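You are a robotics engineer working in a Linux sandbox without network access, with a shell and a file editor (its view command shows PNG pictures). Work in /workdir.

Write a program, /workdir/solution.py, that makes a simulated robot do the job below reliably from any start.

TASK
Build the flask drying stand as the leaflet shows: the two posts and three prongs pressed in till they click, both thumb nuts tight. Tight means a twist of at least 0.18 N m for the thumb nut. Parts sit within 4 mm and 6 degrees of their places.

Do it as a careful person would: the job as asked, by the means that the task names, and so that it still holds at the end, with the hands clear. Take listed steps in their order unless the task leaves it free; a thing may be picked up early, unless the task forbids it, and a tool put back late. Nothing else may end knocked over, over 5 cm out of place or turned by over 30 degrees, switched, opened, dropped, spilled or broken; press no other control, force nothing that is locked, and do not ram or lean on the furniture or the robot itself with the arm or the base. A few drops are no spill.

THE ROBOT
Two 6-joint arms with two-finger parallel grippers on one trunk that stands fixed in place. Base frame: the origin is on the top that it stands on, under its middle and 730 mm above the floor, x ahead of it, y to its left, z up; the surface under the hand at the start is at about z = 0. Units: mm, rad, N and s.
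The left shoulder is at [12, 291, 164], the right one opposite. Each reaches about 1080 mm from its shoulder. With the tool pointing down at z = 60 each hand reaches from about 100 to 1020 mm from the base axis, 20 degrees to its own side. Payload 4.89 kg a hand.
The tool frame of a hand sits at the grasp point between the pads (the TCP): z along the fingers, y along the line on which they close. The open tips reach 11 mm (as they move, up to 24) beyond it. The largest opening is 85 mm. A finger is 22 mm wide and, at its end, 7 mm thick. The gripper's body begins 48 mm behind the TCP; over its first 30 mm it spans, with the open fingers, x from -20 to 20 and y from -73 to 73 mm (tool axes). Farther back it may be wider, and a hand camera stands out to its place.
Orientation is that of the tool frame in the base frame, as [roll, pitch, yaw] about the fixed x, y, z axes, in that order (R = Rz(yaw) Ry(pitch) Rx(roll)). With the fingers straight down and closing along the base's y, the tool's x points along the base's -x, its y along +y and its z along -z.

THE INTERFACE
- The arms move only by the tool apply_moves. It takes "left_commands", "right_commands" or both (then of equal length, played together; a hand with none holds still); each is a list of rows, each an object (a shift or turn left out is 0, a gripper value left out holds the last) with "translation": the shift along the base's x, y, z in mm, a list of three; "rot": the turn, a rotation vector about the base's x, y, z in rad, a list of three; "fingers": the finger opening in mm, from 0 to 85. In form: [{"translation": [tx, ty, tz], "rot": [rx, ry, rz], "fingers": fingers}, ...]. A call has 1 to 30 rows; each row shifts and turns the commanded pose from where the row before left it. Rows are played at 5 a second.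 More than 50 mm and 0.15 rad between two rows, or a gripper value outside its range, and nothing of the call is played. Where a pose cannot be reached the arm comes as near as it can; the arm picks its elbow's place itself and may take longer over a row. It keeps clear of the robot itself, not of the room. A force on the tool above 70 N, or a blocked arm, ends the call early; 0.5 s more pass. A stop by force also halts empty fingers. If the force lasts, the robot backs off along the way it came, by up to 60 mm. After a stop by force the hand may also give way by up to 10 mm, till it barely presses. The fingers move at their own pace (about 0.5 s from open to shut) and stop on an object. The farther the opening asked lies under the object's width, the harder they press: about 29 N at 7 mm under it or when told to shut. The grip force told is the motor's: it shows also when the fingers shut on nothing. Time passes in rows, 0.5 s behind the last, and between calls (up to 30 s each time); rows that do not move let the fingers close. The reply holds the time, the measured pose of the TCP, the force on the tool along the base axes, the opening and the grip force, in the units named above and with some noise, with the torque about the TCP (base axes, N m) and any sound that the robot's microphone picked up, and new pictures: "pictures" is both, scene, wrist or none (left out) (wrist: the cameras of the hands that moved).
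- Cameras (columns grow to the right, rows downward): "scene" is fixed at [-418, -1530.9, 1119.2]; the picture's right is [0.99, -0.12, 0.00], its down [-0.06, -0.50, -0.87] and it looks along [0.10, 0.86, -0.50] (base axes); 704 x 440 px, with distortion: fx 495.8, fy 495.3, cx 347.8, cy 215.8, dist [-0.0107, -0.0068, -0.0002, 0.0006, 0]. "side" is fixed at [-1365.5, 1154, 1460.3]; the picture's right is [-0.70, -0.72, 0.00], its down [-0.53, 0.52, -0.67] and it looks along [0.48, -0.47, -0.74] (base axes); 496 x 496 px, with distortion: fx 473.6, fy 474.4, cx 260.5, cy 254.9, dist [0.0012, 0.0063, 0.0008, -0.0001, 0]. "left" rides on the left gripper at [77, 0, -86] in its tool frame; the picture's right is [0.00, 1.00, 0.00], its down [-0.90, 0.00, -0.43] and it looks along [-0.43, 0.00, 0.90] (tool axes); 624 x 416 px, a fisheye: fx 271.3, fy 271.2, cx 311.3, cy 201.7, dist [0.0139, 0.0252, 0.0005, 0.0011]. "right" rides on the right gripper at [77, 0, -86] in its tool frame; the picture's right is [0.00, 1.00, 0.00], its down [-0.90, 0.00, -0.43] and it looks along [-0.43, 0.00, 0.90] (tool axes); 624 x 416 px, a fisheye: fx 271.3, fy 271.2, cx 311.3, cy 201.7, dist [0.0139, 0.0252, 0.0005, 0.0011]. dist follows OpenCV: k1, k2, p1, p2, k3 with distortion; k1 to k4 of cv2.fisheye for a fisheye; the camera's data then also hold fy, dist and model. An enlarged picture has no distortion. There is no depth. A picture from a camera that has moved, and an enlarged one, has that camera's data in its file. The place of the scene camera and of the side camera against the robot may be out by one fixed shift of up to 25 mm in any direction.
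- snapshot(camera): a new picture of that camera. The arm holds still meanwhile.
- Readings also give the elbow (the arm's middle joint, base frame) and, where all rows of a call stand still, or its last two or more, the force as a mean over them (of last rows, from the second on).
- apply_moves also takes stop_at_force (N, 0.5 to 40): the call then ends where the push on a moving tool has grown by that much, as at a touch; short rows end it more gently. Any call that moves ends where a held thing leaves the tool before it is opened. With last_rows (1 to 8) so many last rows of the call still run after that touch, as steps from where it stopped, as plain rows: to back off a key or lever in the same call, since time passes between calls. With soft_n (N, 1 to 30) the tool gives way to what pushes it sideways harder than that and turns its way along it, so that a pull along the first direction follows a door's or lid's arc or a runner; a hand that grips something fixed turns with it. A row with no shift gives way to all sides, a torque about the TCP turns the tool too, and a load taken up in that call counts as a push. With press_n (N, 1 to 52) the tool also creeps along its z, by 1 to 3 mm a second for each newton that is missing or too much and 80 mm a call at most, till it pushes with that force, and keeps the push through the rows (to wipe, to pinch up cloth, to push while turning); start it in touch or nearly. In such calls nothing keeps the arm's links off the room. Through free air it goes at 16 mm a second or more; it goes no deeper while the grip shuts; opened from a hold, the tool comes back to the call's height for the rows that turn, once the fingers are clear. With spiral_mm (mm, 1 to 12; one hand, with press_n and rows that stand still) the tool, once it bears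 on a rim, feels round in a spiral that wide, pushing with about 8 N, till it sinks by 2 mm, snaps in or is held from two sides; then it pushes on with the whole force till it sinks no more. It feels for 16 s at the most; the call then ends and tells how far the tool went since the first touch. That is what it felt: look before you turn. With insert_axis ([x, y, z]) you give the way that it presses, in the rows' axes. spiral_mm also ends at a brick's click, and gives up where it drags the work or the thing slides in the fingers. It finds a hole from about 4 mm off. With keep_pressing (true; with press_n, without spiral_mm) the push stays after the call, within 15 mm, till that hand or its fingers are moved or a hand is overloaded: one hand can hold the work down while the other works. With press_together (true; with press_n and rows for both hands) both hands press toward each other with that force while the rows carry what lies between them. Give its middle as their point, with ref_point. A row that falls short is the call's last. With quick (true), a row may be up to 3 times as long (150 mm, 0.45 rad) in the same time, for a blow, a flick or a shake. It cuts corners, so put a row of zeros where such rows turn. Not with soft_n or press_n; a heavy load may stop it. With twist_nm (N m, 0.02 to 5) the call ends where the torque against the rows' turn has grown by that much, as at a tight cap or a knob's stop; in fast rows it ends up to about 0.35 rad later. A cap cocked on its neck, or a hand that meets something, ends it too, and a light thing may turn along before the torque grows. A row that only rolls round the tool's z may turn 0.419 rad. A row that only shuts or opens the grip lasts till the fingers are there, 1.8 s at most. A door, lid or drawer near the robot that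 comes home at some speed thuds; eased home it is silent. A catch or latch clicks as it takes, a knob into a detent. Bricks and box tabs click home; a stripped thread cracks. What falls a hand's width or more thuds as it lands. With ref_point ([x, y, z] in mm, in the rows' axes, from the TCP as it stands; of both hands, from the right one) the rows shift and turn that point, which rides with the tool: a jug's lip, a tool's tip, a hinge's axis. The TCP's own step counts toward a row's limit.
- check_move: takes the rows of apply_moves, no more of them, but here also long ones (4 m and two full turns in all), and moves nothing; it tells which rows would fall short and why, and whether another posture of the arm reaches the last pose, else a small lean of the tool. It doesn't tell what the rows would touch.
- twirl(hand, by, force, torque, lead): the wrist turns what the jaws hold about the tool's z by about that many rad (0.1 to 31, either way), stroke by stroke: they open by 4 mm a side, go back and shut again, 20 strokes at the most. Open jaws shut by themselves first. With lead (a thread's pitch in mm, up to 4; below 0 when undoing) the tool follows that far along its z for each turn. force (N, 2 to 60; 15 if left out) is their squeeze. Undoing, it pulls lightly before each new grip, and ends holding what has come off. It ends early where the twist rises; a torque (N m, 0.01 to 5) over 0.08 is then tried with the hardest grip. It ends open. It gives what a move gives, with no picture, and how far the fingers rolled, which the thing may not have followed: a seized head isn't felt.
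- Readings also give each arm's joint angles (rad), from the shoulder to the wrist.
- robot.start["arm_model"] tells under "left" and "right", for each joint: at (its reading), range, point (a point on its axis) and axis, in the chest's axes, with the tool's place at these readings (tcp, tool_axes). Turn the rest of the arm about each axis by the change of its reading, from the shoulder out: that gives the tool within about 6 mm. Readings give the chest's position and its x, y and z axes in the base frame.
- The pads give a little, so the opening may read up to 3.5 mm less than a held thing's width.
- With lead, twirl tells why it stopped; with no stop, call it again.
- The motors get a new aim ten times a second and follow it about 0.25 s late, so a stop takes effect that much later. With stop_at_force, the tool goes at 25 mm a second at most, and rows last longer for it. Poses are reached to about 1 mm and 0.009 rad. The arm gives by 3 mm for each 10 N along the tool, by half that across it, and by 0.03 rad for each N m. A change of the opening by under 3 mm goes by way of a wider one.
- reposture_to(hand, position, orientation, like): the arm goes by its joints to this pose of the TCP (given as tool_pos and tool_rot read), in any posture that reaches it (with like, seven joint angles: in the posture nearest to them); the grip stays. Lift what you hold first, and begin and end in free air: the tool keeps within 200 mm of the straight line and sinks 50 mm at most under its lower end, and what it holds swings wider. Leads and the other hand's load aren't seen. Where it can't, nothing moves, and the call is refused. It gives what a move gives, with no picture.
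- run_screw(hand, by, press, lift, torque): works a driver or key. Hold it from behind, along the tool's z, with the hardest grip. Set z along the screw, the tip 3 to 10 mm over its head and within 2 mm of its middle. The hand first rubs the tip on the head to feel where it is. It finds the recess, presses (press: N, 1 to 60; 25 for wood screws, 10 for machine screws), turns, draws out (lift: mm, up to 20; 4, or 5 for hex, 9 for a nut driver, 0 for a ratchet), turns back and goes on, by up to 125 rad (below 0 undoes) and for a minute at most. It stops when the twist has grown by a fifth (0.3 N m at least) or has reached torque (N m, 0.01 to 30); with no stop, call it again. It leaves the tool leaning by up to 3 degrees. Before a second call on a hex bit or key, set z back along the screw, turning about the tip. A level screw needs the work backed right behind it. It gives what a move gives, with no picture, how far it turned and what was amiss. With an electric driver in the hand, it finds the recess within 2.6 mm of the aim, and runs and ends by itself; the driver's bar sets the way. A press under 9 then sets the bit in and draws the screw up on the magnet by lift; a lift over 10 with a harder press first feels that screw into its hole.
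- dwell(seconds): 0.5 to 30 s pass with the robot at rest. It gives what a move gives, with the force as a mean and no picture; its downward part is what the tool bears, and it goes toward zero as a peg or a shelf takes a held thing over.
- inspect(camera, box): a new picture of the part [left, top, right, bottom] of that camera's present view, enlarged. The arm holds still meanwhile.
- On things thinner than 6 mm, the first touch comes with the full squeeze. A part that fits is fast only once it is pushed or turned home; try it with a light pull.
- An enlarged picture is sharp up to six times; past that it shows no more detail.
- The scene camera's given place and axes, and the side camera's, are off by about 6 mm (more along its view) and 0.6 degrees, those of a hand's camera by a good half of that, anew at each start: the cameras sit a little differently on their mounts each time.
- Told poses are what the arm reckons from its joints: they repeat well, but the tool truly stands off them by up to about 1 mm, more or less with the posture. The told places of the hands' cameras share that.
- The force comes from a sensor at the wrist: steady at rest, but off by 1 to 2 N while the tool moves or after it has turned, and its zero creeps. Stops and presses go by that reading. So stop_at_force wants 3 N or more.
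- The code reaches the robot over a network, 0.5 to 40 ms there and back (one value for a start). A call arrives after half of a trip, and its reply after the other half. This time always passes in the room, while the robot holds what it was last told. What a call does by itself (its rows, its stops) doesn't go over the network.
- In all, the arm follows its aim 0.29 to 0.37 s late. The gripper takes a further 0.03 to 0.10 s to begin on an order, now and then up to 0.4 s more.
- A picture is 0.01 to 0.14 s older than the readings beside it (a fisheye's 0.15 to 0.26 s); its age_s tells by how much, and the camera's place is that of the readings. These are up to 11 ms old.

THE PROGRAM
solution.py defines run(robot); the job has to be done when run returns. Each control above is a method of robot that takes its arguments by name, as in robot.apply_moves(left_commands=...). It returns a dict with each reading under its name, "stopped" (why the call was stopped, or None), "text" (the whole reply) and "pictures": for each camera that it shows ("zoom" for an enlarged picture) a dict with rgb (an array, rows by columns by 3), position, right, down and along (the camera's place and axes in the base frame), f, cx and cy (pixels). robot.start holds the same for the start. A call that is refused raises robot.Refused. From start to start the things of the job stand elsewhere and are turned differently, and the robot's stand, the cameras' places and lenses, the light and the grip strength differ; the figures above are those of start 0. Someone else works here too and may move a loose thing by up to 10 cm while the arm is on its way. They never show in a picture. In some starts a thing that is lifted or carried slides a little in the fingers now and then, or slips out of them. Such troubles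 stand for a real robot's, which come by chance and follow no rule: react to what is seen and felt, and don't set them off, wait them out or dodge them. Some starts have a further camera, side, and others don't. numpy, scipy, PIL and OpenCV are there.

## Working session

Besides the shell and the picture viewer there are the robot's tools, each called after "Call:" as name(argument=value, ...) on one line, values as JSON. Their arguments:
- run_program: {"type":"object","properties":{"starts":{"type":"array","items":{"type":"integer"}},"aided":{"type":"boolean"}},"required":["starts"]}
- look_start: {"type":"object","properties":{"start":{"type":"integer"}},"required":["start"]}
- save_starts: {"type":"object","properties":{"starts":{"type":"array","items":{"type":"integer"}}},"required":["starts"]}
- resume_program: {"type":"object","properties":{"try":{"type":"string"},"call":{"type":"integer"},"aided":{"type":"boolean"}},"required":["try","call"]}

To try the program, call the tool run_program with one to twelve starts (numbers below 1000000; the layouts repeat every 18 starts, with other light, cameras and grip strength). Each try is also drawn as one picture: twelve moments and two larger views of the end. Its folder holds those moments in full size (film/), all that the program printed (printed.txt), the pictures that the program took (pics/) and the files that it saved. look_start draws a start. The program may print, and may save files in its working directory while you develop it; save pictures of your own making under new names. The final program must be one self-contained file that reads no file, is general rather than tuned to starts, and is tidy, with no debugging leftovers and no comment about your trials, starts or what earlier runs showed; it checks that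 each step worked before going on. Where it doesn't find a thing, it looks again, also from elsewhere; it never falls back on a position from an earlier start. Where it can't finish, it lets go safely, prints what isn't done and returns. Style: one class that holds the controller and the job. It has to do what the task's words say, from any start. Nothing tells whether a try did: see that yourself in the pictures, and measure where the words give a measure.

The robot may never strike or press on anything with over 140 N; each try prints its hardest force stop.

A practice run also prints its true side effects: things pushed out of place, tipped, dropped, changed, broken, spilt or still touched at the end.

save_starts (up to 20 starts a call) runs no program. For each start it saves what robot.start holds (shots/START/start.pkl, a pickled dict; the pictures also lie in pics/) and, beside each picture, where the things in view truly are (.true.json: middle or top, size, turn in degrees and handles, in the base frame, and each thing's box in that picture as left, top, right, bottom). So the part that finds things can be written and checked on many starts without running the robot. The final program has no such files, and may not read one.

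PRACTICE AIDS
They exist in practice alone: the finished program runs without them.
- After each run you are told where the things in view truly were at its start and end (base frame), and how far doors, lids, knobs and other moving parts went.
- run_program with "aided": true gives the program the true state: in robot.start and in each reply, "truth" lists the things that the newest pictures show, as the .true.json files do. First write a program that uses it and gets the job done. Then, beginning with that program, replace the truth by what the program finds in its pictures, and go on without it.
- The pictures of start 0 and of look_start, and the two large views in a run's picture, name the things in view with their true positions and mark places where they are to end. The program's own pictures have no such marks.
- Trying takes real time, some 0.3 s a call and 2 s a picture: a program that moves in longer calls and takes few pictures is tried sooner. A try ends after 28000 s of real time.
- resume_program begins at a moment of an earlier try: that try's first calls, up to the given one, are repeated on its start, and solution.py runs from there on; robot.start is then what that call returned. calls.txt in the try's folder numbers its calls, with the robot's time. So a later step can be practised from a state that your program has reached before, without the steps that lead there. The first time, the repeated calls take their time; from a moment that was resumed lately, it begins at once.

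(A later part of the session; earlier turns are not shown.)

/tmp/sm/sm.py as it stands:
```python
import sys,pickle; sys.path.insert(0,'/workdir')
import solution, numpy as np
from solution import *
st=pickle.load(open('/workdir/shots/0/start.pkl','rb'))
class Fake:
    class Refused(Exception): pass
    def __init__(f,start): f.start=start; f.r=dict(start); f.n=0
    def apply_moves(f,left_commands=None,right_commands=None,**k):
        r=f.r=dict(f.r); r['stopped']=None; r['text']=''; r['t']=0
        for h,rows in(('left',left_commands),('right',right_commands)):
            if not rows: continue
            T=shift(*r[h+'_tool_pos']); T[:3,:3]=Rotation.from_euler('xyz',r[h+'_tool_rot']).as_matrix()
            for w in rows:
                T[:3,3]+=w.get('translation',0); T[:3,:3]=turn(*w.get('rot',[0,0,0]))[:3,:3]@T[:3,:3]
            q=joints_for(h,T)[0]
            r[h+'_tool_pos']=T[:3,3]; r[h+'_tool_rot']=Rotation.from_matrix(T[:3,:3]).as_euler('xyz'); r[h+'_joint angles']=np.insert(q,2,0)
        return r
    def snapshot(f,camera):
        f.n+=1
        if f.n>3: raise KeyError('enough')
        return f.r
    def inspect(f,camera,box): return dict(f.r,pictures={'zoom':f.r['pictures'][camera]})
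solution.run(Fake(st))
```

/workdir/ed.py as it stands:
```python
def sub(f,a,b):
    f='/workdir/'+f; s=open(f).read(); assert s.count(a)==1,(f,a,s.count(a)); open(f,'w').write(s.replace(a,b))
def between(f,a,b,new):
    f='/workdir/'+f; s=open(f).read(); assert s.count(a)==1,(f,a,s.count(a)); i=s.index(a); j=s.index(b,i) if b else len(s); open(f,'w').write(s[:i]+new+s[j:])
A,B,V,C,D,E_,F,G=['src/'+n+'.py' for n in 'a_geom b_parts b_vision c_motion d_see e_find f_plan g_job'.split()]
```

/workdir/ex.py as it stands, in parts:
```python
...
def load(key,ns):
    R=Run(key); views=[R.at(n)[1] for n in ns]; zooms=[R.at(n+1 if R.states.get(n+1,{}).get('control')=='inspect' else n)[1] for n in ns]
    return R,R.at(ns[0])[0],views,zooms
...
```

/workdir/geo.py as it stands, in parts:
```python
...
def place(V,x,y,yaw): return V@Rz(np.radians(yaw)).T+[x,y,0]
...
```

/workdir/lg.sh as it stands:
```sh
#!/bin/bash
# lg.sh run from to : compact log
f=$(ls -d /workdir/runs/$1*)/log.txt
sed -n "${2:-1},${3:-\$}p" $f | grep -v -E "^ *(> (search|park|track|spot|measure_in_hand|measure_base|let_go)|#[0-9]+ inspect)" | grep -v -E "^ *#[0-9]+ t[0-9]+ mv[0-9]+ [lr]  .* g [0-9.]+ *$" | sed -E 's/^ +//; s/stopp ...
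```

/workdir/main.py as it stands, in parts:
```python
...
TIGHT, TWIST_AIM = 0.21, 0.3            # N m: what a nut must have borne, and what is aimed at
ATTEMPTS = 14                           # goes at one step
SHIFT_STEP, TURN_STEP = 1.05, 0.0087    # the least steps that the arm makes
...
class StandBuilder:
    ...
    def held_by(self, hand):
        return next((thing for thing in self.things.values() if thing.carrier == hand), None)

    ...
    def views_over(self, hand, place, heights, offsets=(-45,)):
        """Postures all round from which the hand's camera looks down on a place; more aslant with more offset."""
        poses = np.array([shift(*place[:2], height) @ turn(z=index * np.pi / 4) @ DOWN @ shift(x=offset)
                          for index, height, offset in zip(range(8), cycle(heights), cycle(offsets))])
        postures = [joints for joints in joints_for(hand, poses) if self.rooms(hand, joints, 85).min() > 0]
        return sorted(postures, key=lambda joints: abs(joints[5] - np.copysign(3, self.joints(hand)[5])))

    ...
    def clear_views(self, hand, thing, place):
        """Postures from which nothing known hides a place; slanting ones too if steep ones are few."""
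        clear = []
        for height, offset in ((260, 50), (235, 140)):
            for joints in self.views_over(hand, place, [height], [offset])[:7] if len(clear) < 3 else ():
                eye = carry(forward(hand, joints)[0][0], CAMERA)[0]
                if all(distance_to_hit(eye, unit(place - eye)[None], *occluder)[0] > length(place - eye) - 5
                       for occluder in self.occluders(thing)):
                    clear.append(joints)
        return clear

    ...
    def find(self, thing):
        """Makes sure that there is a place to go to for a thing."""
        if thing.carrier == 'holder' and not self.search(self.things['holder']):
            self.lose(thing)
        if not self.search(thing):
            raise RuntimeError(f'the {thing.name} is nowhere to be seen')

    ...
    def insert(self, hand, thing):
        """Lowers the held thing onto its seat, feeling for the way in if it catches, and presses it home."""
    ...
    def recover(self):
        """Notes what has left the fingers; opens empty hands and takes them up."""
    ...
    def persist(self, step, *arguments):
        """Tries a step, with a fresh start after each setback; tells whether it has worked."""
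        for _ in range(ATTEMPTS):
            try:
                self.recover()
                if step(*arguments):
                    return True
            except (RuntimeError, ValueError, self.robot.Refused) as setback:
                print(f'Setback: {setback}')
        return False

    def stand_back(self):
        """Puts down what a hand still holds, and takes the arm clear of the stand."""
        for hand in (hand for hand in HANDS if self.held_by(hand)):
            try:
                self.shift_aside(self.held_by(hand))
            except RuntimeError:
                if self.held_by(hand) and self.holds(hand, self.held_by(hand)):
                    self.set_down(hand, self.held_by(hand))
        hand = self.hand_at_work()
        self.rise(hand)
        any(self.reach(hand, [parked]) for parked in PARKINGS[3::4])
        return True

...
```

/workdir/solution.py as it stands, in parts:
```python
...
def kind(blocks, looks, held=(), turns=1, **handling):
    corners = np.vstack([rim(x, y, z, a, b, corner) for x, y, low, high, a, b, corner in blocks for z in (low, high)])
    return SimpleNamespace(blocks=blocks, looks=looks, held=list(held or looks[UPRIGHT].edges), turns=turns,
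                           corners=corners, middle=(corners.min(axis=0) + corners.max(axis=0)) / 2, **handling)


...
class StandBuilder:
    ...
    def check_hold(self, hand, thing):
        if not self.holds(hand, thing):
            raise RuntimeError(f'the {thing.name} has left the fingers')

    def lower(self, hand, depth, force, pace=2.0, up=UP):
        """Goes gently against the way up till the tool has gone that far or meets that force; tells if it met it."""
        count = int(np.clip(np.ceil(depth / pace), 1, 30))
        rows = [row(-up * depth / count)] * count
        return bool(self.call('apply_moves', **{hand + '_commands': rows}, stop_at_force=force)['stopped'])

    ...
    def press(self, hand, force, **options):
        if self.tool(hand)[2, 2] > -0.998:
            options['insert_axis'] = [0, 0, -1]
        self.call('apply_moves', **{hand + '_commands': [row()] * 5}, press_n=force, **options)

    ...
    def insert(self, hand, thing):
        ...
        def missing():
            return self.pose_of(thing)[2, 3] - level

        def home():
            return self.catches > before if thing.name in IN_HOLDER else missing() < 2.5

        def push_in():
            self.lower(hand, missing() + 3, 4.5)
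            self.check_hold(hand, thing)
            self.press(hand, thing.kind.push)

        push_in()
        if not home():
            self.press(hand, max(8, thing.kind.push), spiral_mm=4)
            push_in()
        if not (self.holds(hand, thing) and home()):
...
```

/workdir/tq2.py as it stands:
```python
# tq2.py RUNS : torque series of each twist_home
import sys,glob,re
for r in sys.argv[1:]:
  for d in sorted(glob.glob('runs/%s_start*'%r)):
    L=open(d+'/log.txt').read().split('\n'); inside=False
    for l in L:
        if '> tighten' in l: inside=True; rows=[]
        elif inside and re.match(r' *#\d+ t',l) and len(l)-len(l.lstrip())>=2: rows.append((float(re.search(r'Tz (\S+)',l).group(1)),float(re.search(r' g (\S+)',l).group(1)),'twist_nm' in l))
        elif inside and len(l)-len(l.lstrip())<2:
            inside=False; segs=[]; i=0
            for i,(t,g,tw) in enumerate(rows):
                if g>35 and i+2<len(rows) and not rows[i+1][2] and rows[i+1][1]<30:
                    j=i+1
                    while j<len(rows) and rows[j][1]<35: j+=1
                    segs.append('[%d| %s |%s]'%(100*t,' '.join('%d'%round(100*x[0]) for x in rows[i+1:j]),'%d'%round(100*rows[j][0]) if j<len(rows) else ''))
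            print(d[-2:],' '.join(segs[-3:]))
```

```bash
cd /workdir; cat mk.sh; cat t6.py | head -20; python3 -c "
import pickle; m=pickle.load(open('runs/026_start121/marks.pkl','rb')); print(sorted(m))"; sed -n 208,216p runs/026_start121/calls.txt | cut -c1-200
```

```text
#!/bin/bash
# mk.sh [final | resume RUN CALL] ; extra.py (if there) is appended to dev builds
cd /workdir; cat src/*.py > main.py
if [ "$1" = final ]; then cp main.py solution.py; else cat main.py tail.py > solution.py; [ -f extra.py ] && cat extra.py >> solution.py; fi
if [ "$1" = resume ]; then python3 -c "
import pickle,glob
m=pickle.load(open(glob.glob('runs/$2*')[0]+'/marks.pkl','rb')); print('RESUME=%r'%pickle.dumps(m[$3]))" >> solution.py; fi
python3 -m py_compile solution.py && wc -l solution.py
# replay the choice of shift_aside at install marks
from dv import *
key,name=sys.argv[1:3]
m=pickle.load(open(Run(key).dir+'/marks.pkl','rb'))
for k in map(int,sys.argv[3:]) if len(sys.argv)>3 else sorted(m):
    st=m[k]; s=builder(st['readings'])
    for n,t in s.things.items(): (t.pose,t.carrier),(t.found,t.done)=st['things'][n],st['flags'][n]
    s.leaflet_doubt=1; th=s.things[name]
    if th.carrier is not None or th.done: continue
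    print(k,'at',carry(th.pose,th.kind.middle).round(),'axis',th.pose[:3,2].round(1),end=': '); t0=time.time()
    for step in range(6):
        if s.plan(th,s.things['base'].pose@SEATS[name]): print('SEAT',end=''); break
        for place in s.places_for(th):
            p=s.plan(th,place)
            if p: print('->',place[:2,3].round(),place[:3,2].round(1),end=' '); th.pose=place; break
        else:
            p=s.plan_push(th); print('push',p and (p.point.round(),p.way,p.stroke,round(p.gain)),end=' ')
            if not p: break
            th.nudges.append(p); th.pose=shift(*p.drift)@th.pose
    print(' %.0fs'%(time.time()-t0),flush=True)
[56, 85, 119, 146, 176, 212, 342, 471, 598, 727, 853, 970, 1086, 1216, 1332, 1462, 1575, 1704]
208 262.3 s snapshot
209 262.4 s inspect
210 264.0 s apply_moves
211 265.2 s apply_moves
212 266.1 s apply_moves
213 268.9 s apply_moves
214 270.6 s apply_moves
215 270.6 s snapshot
216 270.6 s inspect
```

```bash
cd /workdir; cat > /tmp/e2.py <<'EOF'
import sys; sys.path.insert(0,'/workdir')
from ed import *
sub(E_, '''        clear = []
        for height, offset in ((260, 50), (235, 140)):
            for joints in self.views_over(hand, place, [height], [offset])[:7] if len(clear) < 3 else ():
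''', '''        clear, higher = [], max(0, place[2] - 100)
        for height, offset in ((260, 50), (235, 140)):
            for joints in self.views_over(hand, place, [height + higher], [offset])[:7] if len(clear) < 3 else ():
''')
sub(E_, "raise RuntimeError(f'the {thing.name} is nowhere to be seen')", "raise LookupError(f'the {thing.name} is nowhere to be seen')")
sub(G, '''        for _ in range(ATTEMPTS):
            try:
                self.recover()
                if step(*arguments):
                    return True
            except (RuntimeError, ValueError, self.robot.Refused) as setback:
                print(f'Setback: {setback}')
        return False
''', '''        searches = 0
        for _ in range(ATTEMPTS):
            try:
                self.recover()
                if step(*arguments):
                    return True
            except (RuntimeError, LookupError, ValueError, self.robot.Refused) as setback:
                print(f'Setback: {setback}')
                searches += isinstance(setback, LookupError)
                if searches == SEARCHES:
                    break
        return False
''')
sub(B, "ATTEMPTS = 14                           # goes at one step", "ATTEMPTS, SEARCHES = 14, 3              # goes at one step, and how many of them may be searches in vain")
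sub(G, '''            except RuntimeError:
                if self.held_by(hand) and''', '''            except (RuntimeError, LookupError):
                if self.held_by(hand) and''')
EOF
python3 /tmp/e2.py; grep -n "except" src/*.py; ./mk.sh resume 026_start121 212
```

```text
src/g_job.py:367:            except (RuntimeError, LookupError, ValueError, self.robot.Refused) as setback:
src/g_job.py:379:            except (RuntimeError, LookupError):
2130 solution.py
```

Call:
resume_program(try="026_start121", call=212)

```text
start 121: the program ran to its end; ended at 787 s after 285 calls; force stops 0; side effects: none; picture: runs/027_start121/film.png
truly, at the start (base frame, mm): drying stand base middle [386.0, 80.0, 26.0], turned -116.0 degrees; draining grid middle [146.0, 205.0, 5.0], turned -52.0 degrees; slotted shelf middle [459.0, 363.0, 5.0], turned -89.0 degrees; brush cup middle [507.0, -125.0, 35.0], turned 13.0 degrees; flask prong middle [413.0, -240.0, 70.0], turned -92.0 degrees; flask prong middle [411.0, -290.0, 70.0], turned -92.0 degrees; flask prong middle [409.0, -340.0, 70.0], turned -92.0 degrees; square post middle [416.0, -140.0, 78.0], turned -92.0 degrees; thumb nut middle [323.0, -372.0, 9.0], turned -14.0 degrees; square post middle [415.0, -190.0, 78.0], turned -92.0 degrees; thumb nut middle [222.0, -93.0, 9.0], turned -156.0 degrees; drying stand leaflet middle [653.0, 109.0, 133.0], turned -90.0 degrees; bud vase middle [680.0, -430.0, 75.0], turned -90.0 degrees; peg holder middle [413.0, -240.0, 9.0], turned -92.0 degrees
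truly, at the end (base frame, mm): drying stand base middle [389.0, 80.0, 26.0], turned -121.0 degrees; draining grid middle [373.0, 124.0, 29.0], turned -122.0 degrees; slotted shelf middle [428.0, 57.0, 154.0], turned -121.0 degrees; brush cup middle [308.0, 16.0, 59.0], turned 41.0 degrees; flask prong middle [407.0, 179.0, 91.0], turned -29.0 degrees; flask prong middle [373.0, 124.0, 91.0], turned 59.0 degrees; flask prong middle [340.0, 68.0, 91.0], turned -61.0 degrees; thumb nut middle [375.0, -29.0, 168.0], turned -58.0 degrees; square post middle [375.0, -29.0, 97.0], turned -121.0 degrees; thumb nut middle [479.0, 142.0, 168.0], turned 174.0 degrees
The stand is built.
```

```bash
cd /workdir; python3 tq2.py 027; W=170 ./lg.sh 027 1 75; grep -n "fit base" runs/027_start121/log.txt | cut -c1-120 | tail -22; awk 'length>120' src/*.py
```

```text
21 [6| 8 51 |5]
21 [14| 14 32 21 50 |10]
> install shelf
> pick shelf
#3 snapshot left 
> in_place shelf
> sits shelf
fit shelf q 0.33 seen 0.86 moved [-0.37 2.36 0.88] [-1. -8. -19.] 
< sits False
< in_place False at [424.6 58.1 5.3] yaw 64.3 tilt 0.2 
> glimpse shelf 330
cand shelf (330,) [(0.93, 364.0, 36.0), (0.92, 369.0, 23.0), (0.92, 370.0, 39.0)]
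cand shelf (330,) [(0.97, 423.0, 55.0), (0.86, 437.0, 81.0), (0.84, 411.0, 31.0)]
< glimpse (array([423., 55., 164.]), 1)
> examine shelf
#5 snapshot left 
#8 snapshot left 
#11 snapshot left 
#14 snapshot left 
cand shelf (45,) [(0.88, 422.0, 54.0), (0.79, 424.0, 54.0), (0.77, 411.0, 35.0)]
< examine True at [424.6 59.6 165. ] yaw 63.3 tilt 6.2 
plan shelf ('left', array([425., 61., 183.]), 'tilt 6', 'cost 0.9') 0.3s
#18 snapshot left 
fit shelf q 0.98 seen 0.92 moved [0.3 0.63 0.11] [1. -1. -1.] 
< track True at [424.9 60.2 165.1] yaw 63.2 tilt 6.1 
#20 snapshot left 
fit shelf q 1.00 seen 0.89 moved [0.25 -0.08 -0.25] [0. -0. -1.] 
< track True at [425.1 60.1 164.8] yaw 63.2 tilt 6.1 
> grasp shelf left
#22 t295 mv9 l {'stop_at_force': 7} [425.9, 61.3, 181.7] F [0.2, -0.1, -0.4] Tz 0.01 g 74.5 
> bring shelf left
#27 snapshot left 
fit shelf q 1.00 seen 0.59 moved [0.23 0.09 -0.07] [-0. -1. 3.] 
< measure_in_hand True at [424.6 58.9 214. ] yaw 63.7 tilt 0.8 inhand [0.54 0.17 22.19] pitch -0.0
#29 snapshot left 
fit base q 0.80 seen 0.55 moved [0.04 0.32 0.08] [-0. 0. 5.] 
< track True at [384.4 78.4 26. ] yaw -115.9 tilt 0.3 
#33 snapshot left 
fit shelf q 0.99 seen 0.59 moved [-0.22 -0.19 0.14] [-1. -0. 1.] 
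< measure_in_hand True at [424.7 58.7 187.4] yaw 64.4 tilt 0.3 inhand [0.27 0.06 22.05] pitch 0.0
fit base q 0.84 seen 0.39 moved [0.08 -0.37 0.06] [-0. 0. 0.] 
< track True at [384.5 78. 26. ] yaw -115.9 tilt 0.3 
> insert shelf left
#37 t309 mv16 l {'stop_at_force': 4.5} [424.7, 58.4, 191.1] F [1.2, 1.9, -1.9] Tz -0.03 g 56.0 STOP touch
#38 t310 mv5 l {'press_n': 6} [424.4, 58.8, 183.9] F [2.3, 1.5, 0.1] Tz -0.09 g 56.0 
119:    fit base q 0.07 seen 0.33 moved [ 3.57 -0.53 -0.  ] [ 0. -0. -6.] 
129:    fit base q 0.10 seen 0.96 moved [ 0.62 -0.21  0.02] [ -0.  -0. -13.] 
133:     fit base q 0.38 seen 0.86 moved [-1.51 -1.24  0.09] [  0.   0. -41.] 
135:     fit base q 0.26 seen 0.90 moved [ 0.54 -1.08  0.05] [ -0.  -0. -39.] 
138:     fit base q 0.24 seen 0.95 moved [-0.62 -0.79  0.07] [ 0. -0. -0.] 
140:     fit base q 0.28 seen 0.93 moved [-0.1  -3.43  0.06] [-0.  0. 25.] 
142:     fit base q 0.13 seen 0.97 moved [ 0.72 -1.19  0.  ] [-0.  0. -5.] 
150:    fit base q 0.29 seen 0.36 moved [ 2.89 -1.9  -0.01] [  0.  -0. -70.] 
154:     fit base q 0.76 seen 0.47 moved [-1.59  1.47 -0.09] [ -0.  -0. -28.] 
164:   fit base q 0.92 seen 0.31 moved [-0.42 -0.29  0.01] [-0. -0. -2.] 
217: fit base q 0.92 seen 0.49 moved [-0.66  0.01  0.14] [ 0. -0. -4.] 
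252:    fit base q 0.78 seen 0.27 moved [ 0.04  0.32 -0.01] [ 0. -0.  7.] 
316: fit base q 0.93 seen 0.60 moved [-0.23 -0.15 -0.12] [  0.   0. -14.] 
351:    fit base q 0.87 seen 0.62 moved [-0.51 -1.31  0.08] [-0. -0.  1.] 
375:   fit base q 0.96 seen 0.57 moved [0.61 0.14 0.12] [ 0. -0. -1.] 
387: fit base q 0.93 seen 0.51 moved [-0.22 -0.06  0.11] [ 0. -0.  0.] 
422:    fit base q 0.75 seen 0.49 moved [-0.39  0.09 -0.07] [-0. -0. -1.] 
446:   fit base q 0.80 seen 0.45 moved [ 0.5  -0.54 -0.12] [-0.  0.  2.] 
457: fit base q 0.70 seen 0.44 moved [-2.24  0.54 -0.01] [ 0. -0.  1.] 
508:    fit base q 0.80 seen 0.90 moved [ 3.36  1.8  -0.18] [0. 0. 1.] 
516:   fit base q 0.93 seen 0.68 moved [-1.2   0.82  0.2 ] [ 0. -0. -1.] 
528: fit base q 0.87 seen 0.80 moved [ 0.16 -0.48 -0.22] [0. 0. 2.] 
```

View /workdir/runs/027_start121/film.png

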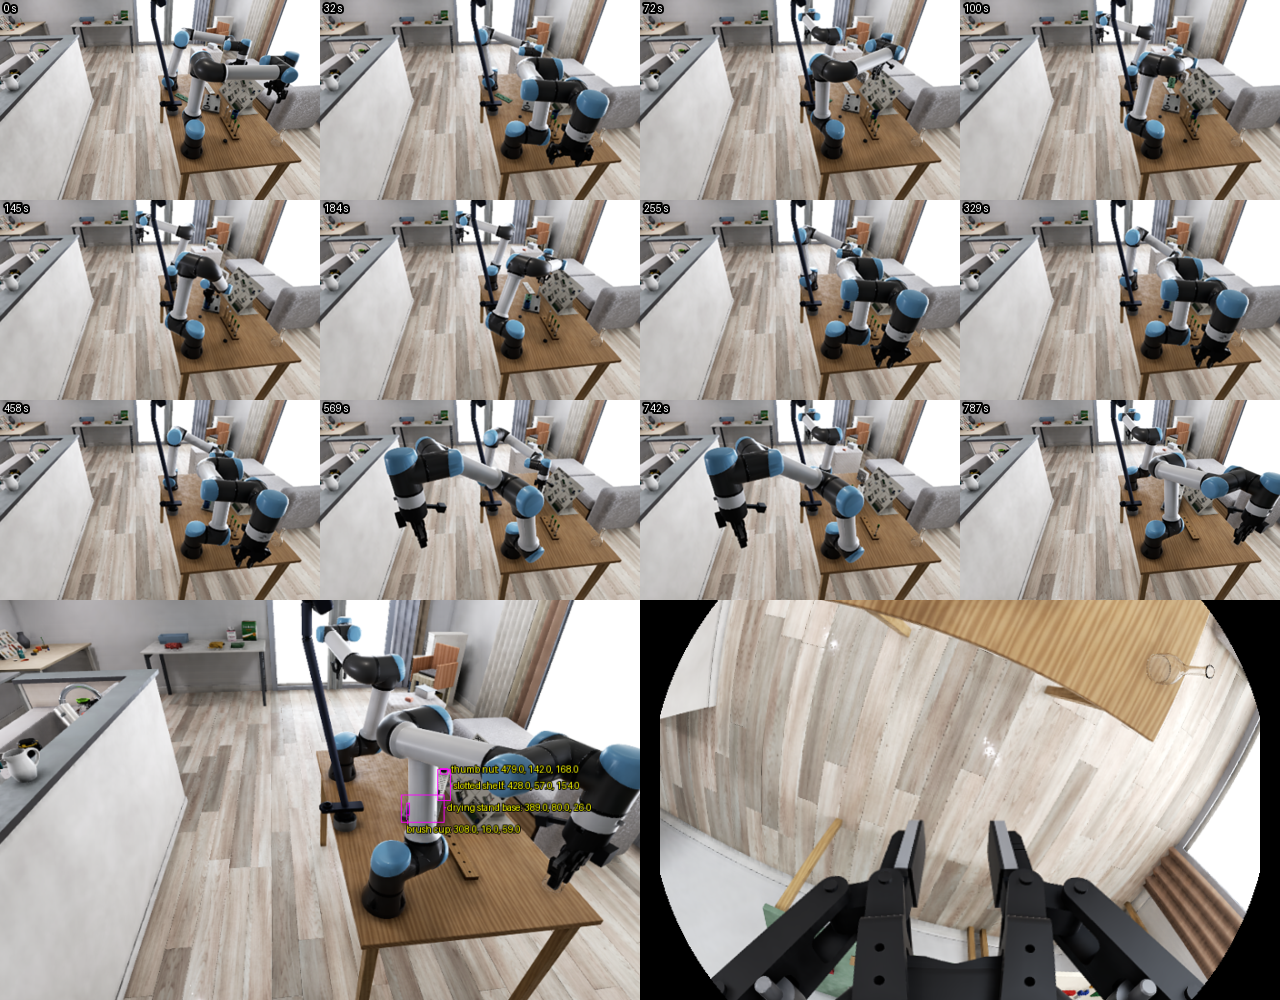

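```bash
cd /workdir; sed -n 68,166p runs/027_start121/log.txt | grep -v inspect | sed -E 's/^ +//; s/stopped in row [0-9]+ \([a-z]+ hand\): //; s/the force on the tool changed by as much.{0,60}/touch/' | cut -c1-190
```

```text
fit base q 0.84 seen 0.39 moved [ 0.08 -0.37  0.06] [-0.  0.  0.] 
< track True at [384.5  78.   26. ] yaw -115.9 tilt 0.3 
#35 t306 mv3 l  [424.5, 59.8, 198.6] F [-0.1, 0.1, -1.4] Tz 0.0 g 56.0  
#36 t307 mv3 l  [424.3, 58.5, 198.4] F [0.0, 0.7, -1.3] Tz 0.02 g 56.0  
> insert shelf left
#37 t309 mv16 l {'stop_at_force': 4.5} [424.7, 58.4, 191.1] F [1.2, 1.9, -1.9] Tz -0.03 g 56.0 STOP touch
#38 t310 mv5 l {'press_n': 6} [424.4, 58.8, 183.9] F [2.3, 1.5, 0.1] Tz -0.09 g 56.0  
#39 t329 mv5 l {'press_n': 8, 'spiral_mm': 4} [427.8, 56.2, 170.3] F [2.7, -7.1, 6.2] Tz -0.57 g 56.0   the left tool went since the first touch: [3.0, -2.4, -0.8]
#40 t331 mv2 l {'stop_at_force': 4.5} [427.7, 56.7, 170.4] F [2.9, -2.8, -1.0] Tz -0.38 g 56.0 STOP touch
#41 t332 mv5 l {'press_n': 6} [428.0, 56.5, 170.2] F [5.4, -3.2, 5.2] Tz -0.67 g 56.0  
#42 t334 mv2 l  [428.0, 56.4, 170.2] F [-0.4, 0.4, -0.5] Tz 0.01 g 73.9  
#43 t335 mv2 l  [427.1, 59.0, 187.5] F [0.1, -0.1, -0.5] Tz 0.0 g 73.9  
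#44 t336 mv1 l  [426.9, 58.9, 222.5] F [-0.2, 0.0, -0.1] Tz 0.0 g 73.9  
#45 snapshot left  
fit base q 0.25 seen 0.45 moved [-1.22 -0.53  0.05] [-0.  0. 38.] 
> sits shelf
fit shelf q 0.78 seen 0.94 moved [ 1.65 -0.94  0.14] [-10. -11. -56.] 
> install nut 1
> pick nut 1
plan nut 1 ('left', array([223., -92.,  27.]), 'tilt 0', 'cost 0.2') 1.2s
#47 t342 mv21 l  [223.1, -92.1, 234.6] F [0.3, 1.9, -0.8] Tz 0.12 g 73.9  
#48 t343 mv2 l  [223.1, -92.1, 234.5] F [0.4, 2.1, -0.7] Tz 0.12 g 46.1  
#49 snapshot left  
> track nut 1
fit nut 1 q 1.00 seen 1.00 moved [-2.63 -1.5   0.1 ] [0. 0. 8.] 
< track True at [220.2 -93.4   9.1] yaw 0.3 tilt 0.0 
cand base (12,) [(0.68, 382.0, 71.0), (0.4, 384.0, 88.0), (0.0, 380.0, 73.0)]
#51 t346 mv10 l  [220.2, -93.7, 56.8] F [-0.1, 1.7, -0.5] Tz 0.13 g 46.1  
#52 snapshot left  
> track nut 1
fit nut 1 q 0.99 seen 1.00 moved [ 0.65  0.17 -0.43] [  0.   0. -13.] 
< track True at [220.8 -93.3   8.7] yaw -0.8 tilt 0.0 
> grasp nut 1 left 30
#54 t348 mv3 l  [221.0, -93.8, 56.8] F [0.0, 1.5, -0.8] Tz 0.12 g 46.1  
#55 t349 mv3 l  [221.1, -93.8, 56.8] F [-0.1, 1.6, -0.6] Tz 0.13 g 46.1  
#56 t351 mv8 l {'stop_at_force': 7} [220.9, -93.3, 25.5] F [0.4, 0.0, 0.3] Tz 0.01 g 46.1  
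#57 t352 mv2 l  [221.0, -93.3, 26.2] F [0.0, 0.0, 0.2] Tz 0.0 g 27.5  
#58 t353 mv3 l  [220.4, -92.8, 55.8] F [0.3, 0.1, -0.9] Tz -0.02 g 27.5  
#59 t355 mv5 l  [220.6, -93.1, 235.0] F [0.2, 0.1, -0.5] Tz 0.0 g 27.5  
> bring nut 1 left
#60 t358 mv13 l  [469.2, 149.2, 234.3] F [0.3, 0.3, -0.2] Tz 0.03 g 27.5  
#61 snapshot left  
> measure_in_hand nut 1 left
fit nut 1 q 0.98 seen 0.62 moved [ 0.52  0.2  -1.01] [-1.  0. -0.] 
< measure_in_hand True at [469.6 149.1 215.8] yaw 34.0 tilt 0.6 inhand [-0.4  -0.12 27.54] pitch 0.1
> measure_base left
> track base
fit base q 0.07 seen 0.33 moved [ 3.57 -0.53 -0.  ] [ 0. -0. -6.] 
> spot base
cand base (25,) [(0.54, 397.0, 90.0), (0.54, 404.0, 102.0), (0.51, 406.0, 70.0)]
cand base (130,) [(0.61, 414.0, 123.0), (0.56, 408.0, 103.0), (0.56, 386.0, 102.0)]
< spot False at [384.5  78.   26. ] yaw -115.9 tilt 0.3 
< track 0.0 at [384.5  78.   26. ] yaw -115.9 tilt 0.3 
#62 t360 mv4 l  [421.6, 219.5, 233.2] F [0.2, 0.4, -0.6] Tz 0.05 g 27.5  
#63 snapshot left  
> track base
fit base q 0.10 seen 0.96 moved [ 0.62 -0.21  0.02] [ -0.  -0. -13.] 
> spot base
cand base (25,) [(0.68, 393.0, 83.0), (0.66, 399.0, 98.0), (0.61, 403.0, 71.0)]
fit base q 0.38 seen 0.86 moved [-1.51 -1.24  0.09] [  0.   0. -41.] 
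fit base q 0.26 seen 0.90 moved [ 0.54 -1.08  0.05] [ -0.  -0. -39.] 
cand base (130,) [(0.68, 393.0, 85.0), (0.66, 400.0, 101.0), (0.64, 409.0, 117.0)]
fit base q 0.24 seen 0.95 moved [-0.62 -0.79  0.07] [ 0. -0. -0.] 
fit base q 0.28 seen 0.93 moved [-0.1  -3.43  0.06] [-0.  0. 25.] 
fit base q 0.13 seen 0.97 moved [ 0.72 -1.19  0.  ] [-0.  0. -5.] 
< spot False at [384.5  78.   26. ] yaw -115.9 tilt 0.3 
< track 0.0 at [384.5  78.   26. ] yaw -115.9 tilt 0.3 
#70 t362 mv2 l  [469.2, 148.5, 234.4] F [0.2, 0.8, -0.6] Tz 0.04 g 26.7  
#71 t364 mv4 l  [516.6, 79.1, 235.1] F [0.2, 0.9, -0.6] Tz 0.06 g 26.7  
#72 snapshot left  
> track base
fit base q 0.29 seen 0.36 moved [ 2.89 -1.9  -0.01] [  0.  -0. -70.] 
> spot base
cand base (25,) [(0.68, 391.0, 77.0), (0.67, 382.0, 58.0), (0.66, 403.0, 98.0)]
fit base q 0.76 seen 0.47 moved [-1.59  1.47 -0.09] [ -0.  -0. -28.] 
< spot True at [389.2  78.3  25.9] yaw -120.9 tilt 0.3 
< track True at [389.2  78.3  25.9] yaw -120.9 tilt 0.3 
#75 t365 mv2 l  [468.6, 149.2, 234.1] F [0.3, 0.6, -0.6] Tz 0.04 g 26.7  
#76 t366 mv4 l  [478.8, 141.7, 203.1] F [0.1, 0.7, -0.3] Tz 0.02 g 26.7  
#77 snapshot left  
> measure_in_hand nut 1 left
fit nut 1 q 0.95 seen 0.58 moved [0.44 0.03 0.12] [ 1. -2.  0.] 
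< measure_in_hand True at [479.6 141.7 184.7] yaw 28.9 tilt 0.3 inhand [-0.8  -0.31 27.42] pitch 0.2
> track base
fit base q 0.92 seen 0.31 moved [-0.42 -0.29  0.01] [-0. -0. -2.] 
< track True at [388.8  78.   25.9] yaw -121.0 tilt 0.3 
#78 t368 mv3 l  [477.8, 140.7, 197.9] F [0.4, 0.5, -0.1] Tz 0.05 g 26.7  
```

```bash
cd /workdir; cat > /tmp/e3.py <<'EOF'
import sys; sys.path.insert(0,'/workdir')
from ed import *
sub(G, '''        def push_in():
            self.lower(hand, missing() + 3, 4.5)
            self.check_hold(hand, thing)
            self.press(hand, thing.kind.push)
''', '''        def push_in():
            for _ in range(3):
                self.lower(hand, missing() + 3, 4.5)
                self.check_hold(hand, thing)
                touch = missing()
                self.press(hand, thing.kind.push)
                if home() or missing() > touch - 2:
                    break
''')
EOF
python3 /tmp/e3.py; awk 'length>120' src/*.py; ./mk.sh final; (cd /tmp/sm; python3 sm.py | tail -3); python3 -m pyflakes solution.py 2>&1 | head; sed -n 1,30p solution.py; grep -n "open(\|pickle\|truth\|print(" solution.py; grep -c "^class " solution.py; cp -r src src_v9
```

```text
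2056 solution.py
Setback: 'enough'
Setback: 'enough'
Not done: grid, cup, post 1, post 2, shelf, nut 1, nut 2, prong 1, prong 2, prong 3
python3.13: No module named pyflakes
"""Builds the flask drying stand with two arms and their hand cameras.

Order of the leaflet: grid, cup, two posts, shelf, two thumb nuts, three prongs.
Each part is found in a picture, gripped, measured in the hand, felt into its
place and checked there. Lengths are mm, angles rad, poses 4 x 4 matrices.
"""
from itertools import cycle, product
from types import SimpleNamespace

import cv2
import numpy as np
from scipy.ndimage import binary_dilation
from scipy.spatial.transform import Rotation

# ---------------------------------------------------------------- geometry

UP = np.array([0.0, 0.0, 1.0])
DOWN = np.diag([-1.0, 1.0, -1.0, 1.0])


def shift(x=0.0, y=0.0, z=0.0):
    pose = np.eye(4)
    pose[:3, 3] = x, y, z
    return pose


def turn(x=0.0, y=0.0, z=0.0):
    pose = np.eye(4)
    pose[:3, :3] = cv2.Rodrigues(np.array([x, y, z], float))[0]
    return pose
2015:                print(f'Setback: {setback}')
2052:        print('Not done: ' + ', '.join(left) if left else 'The stand is built.')
1
```

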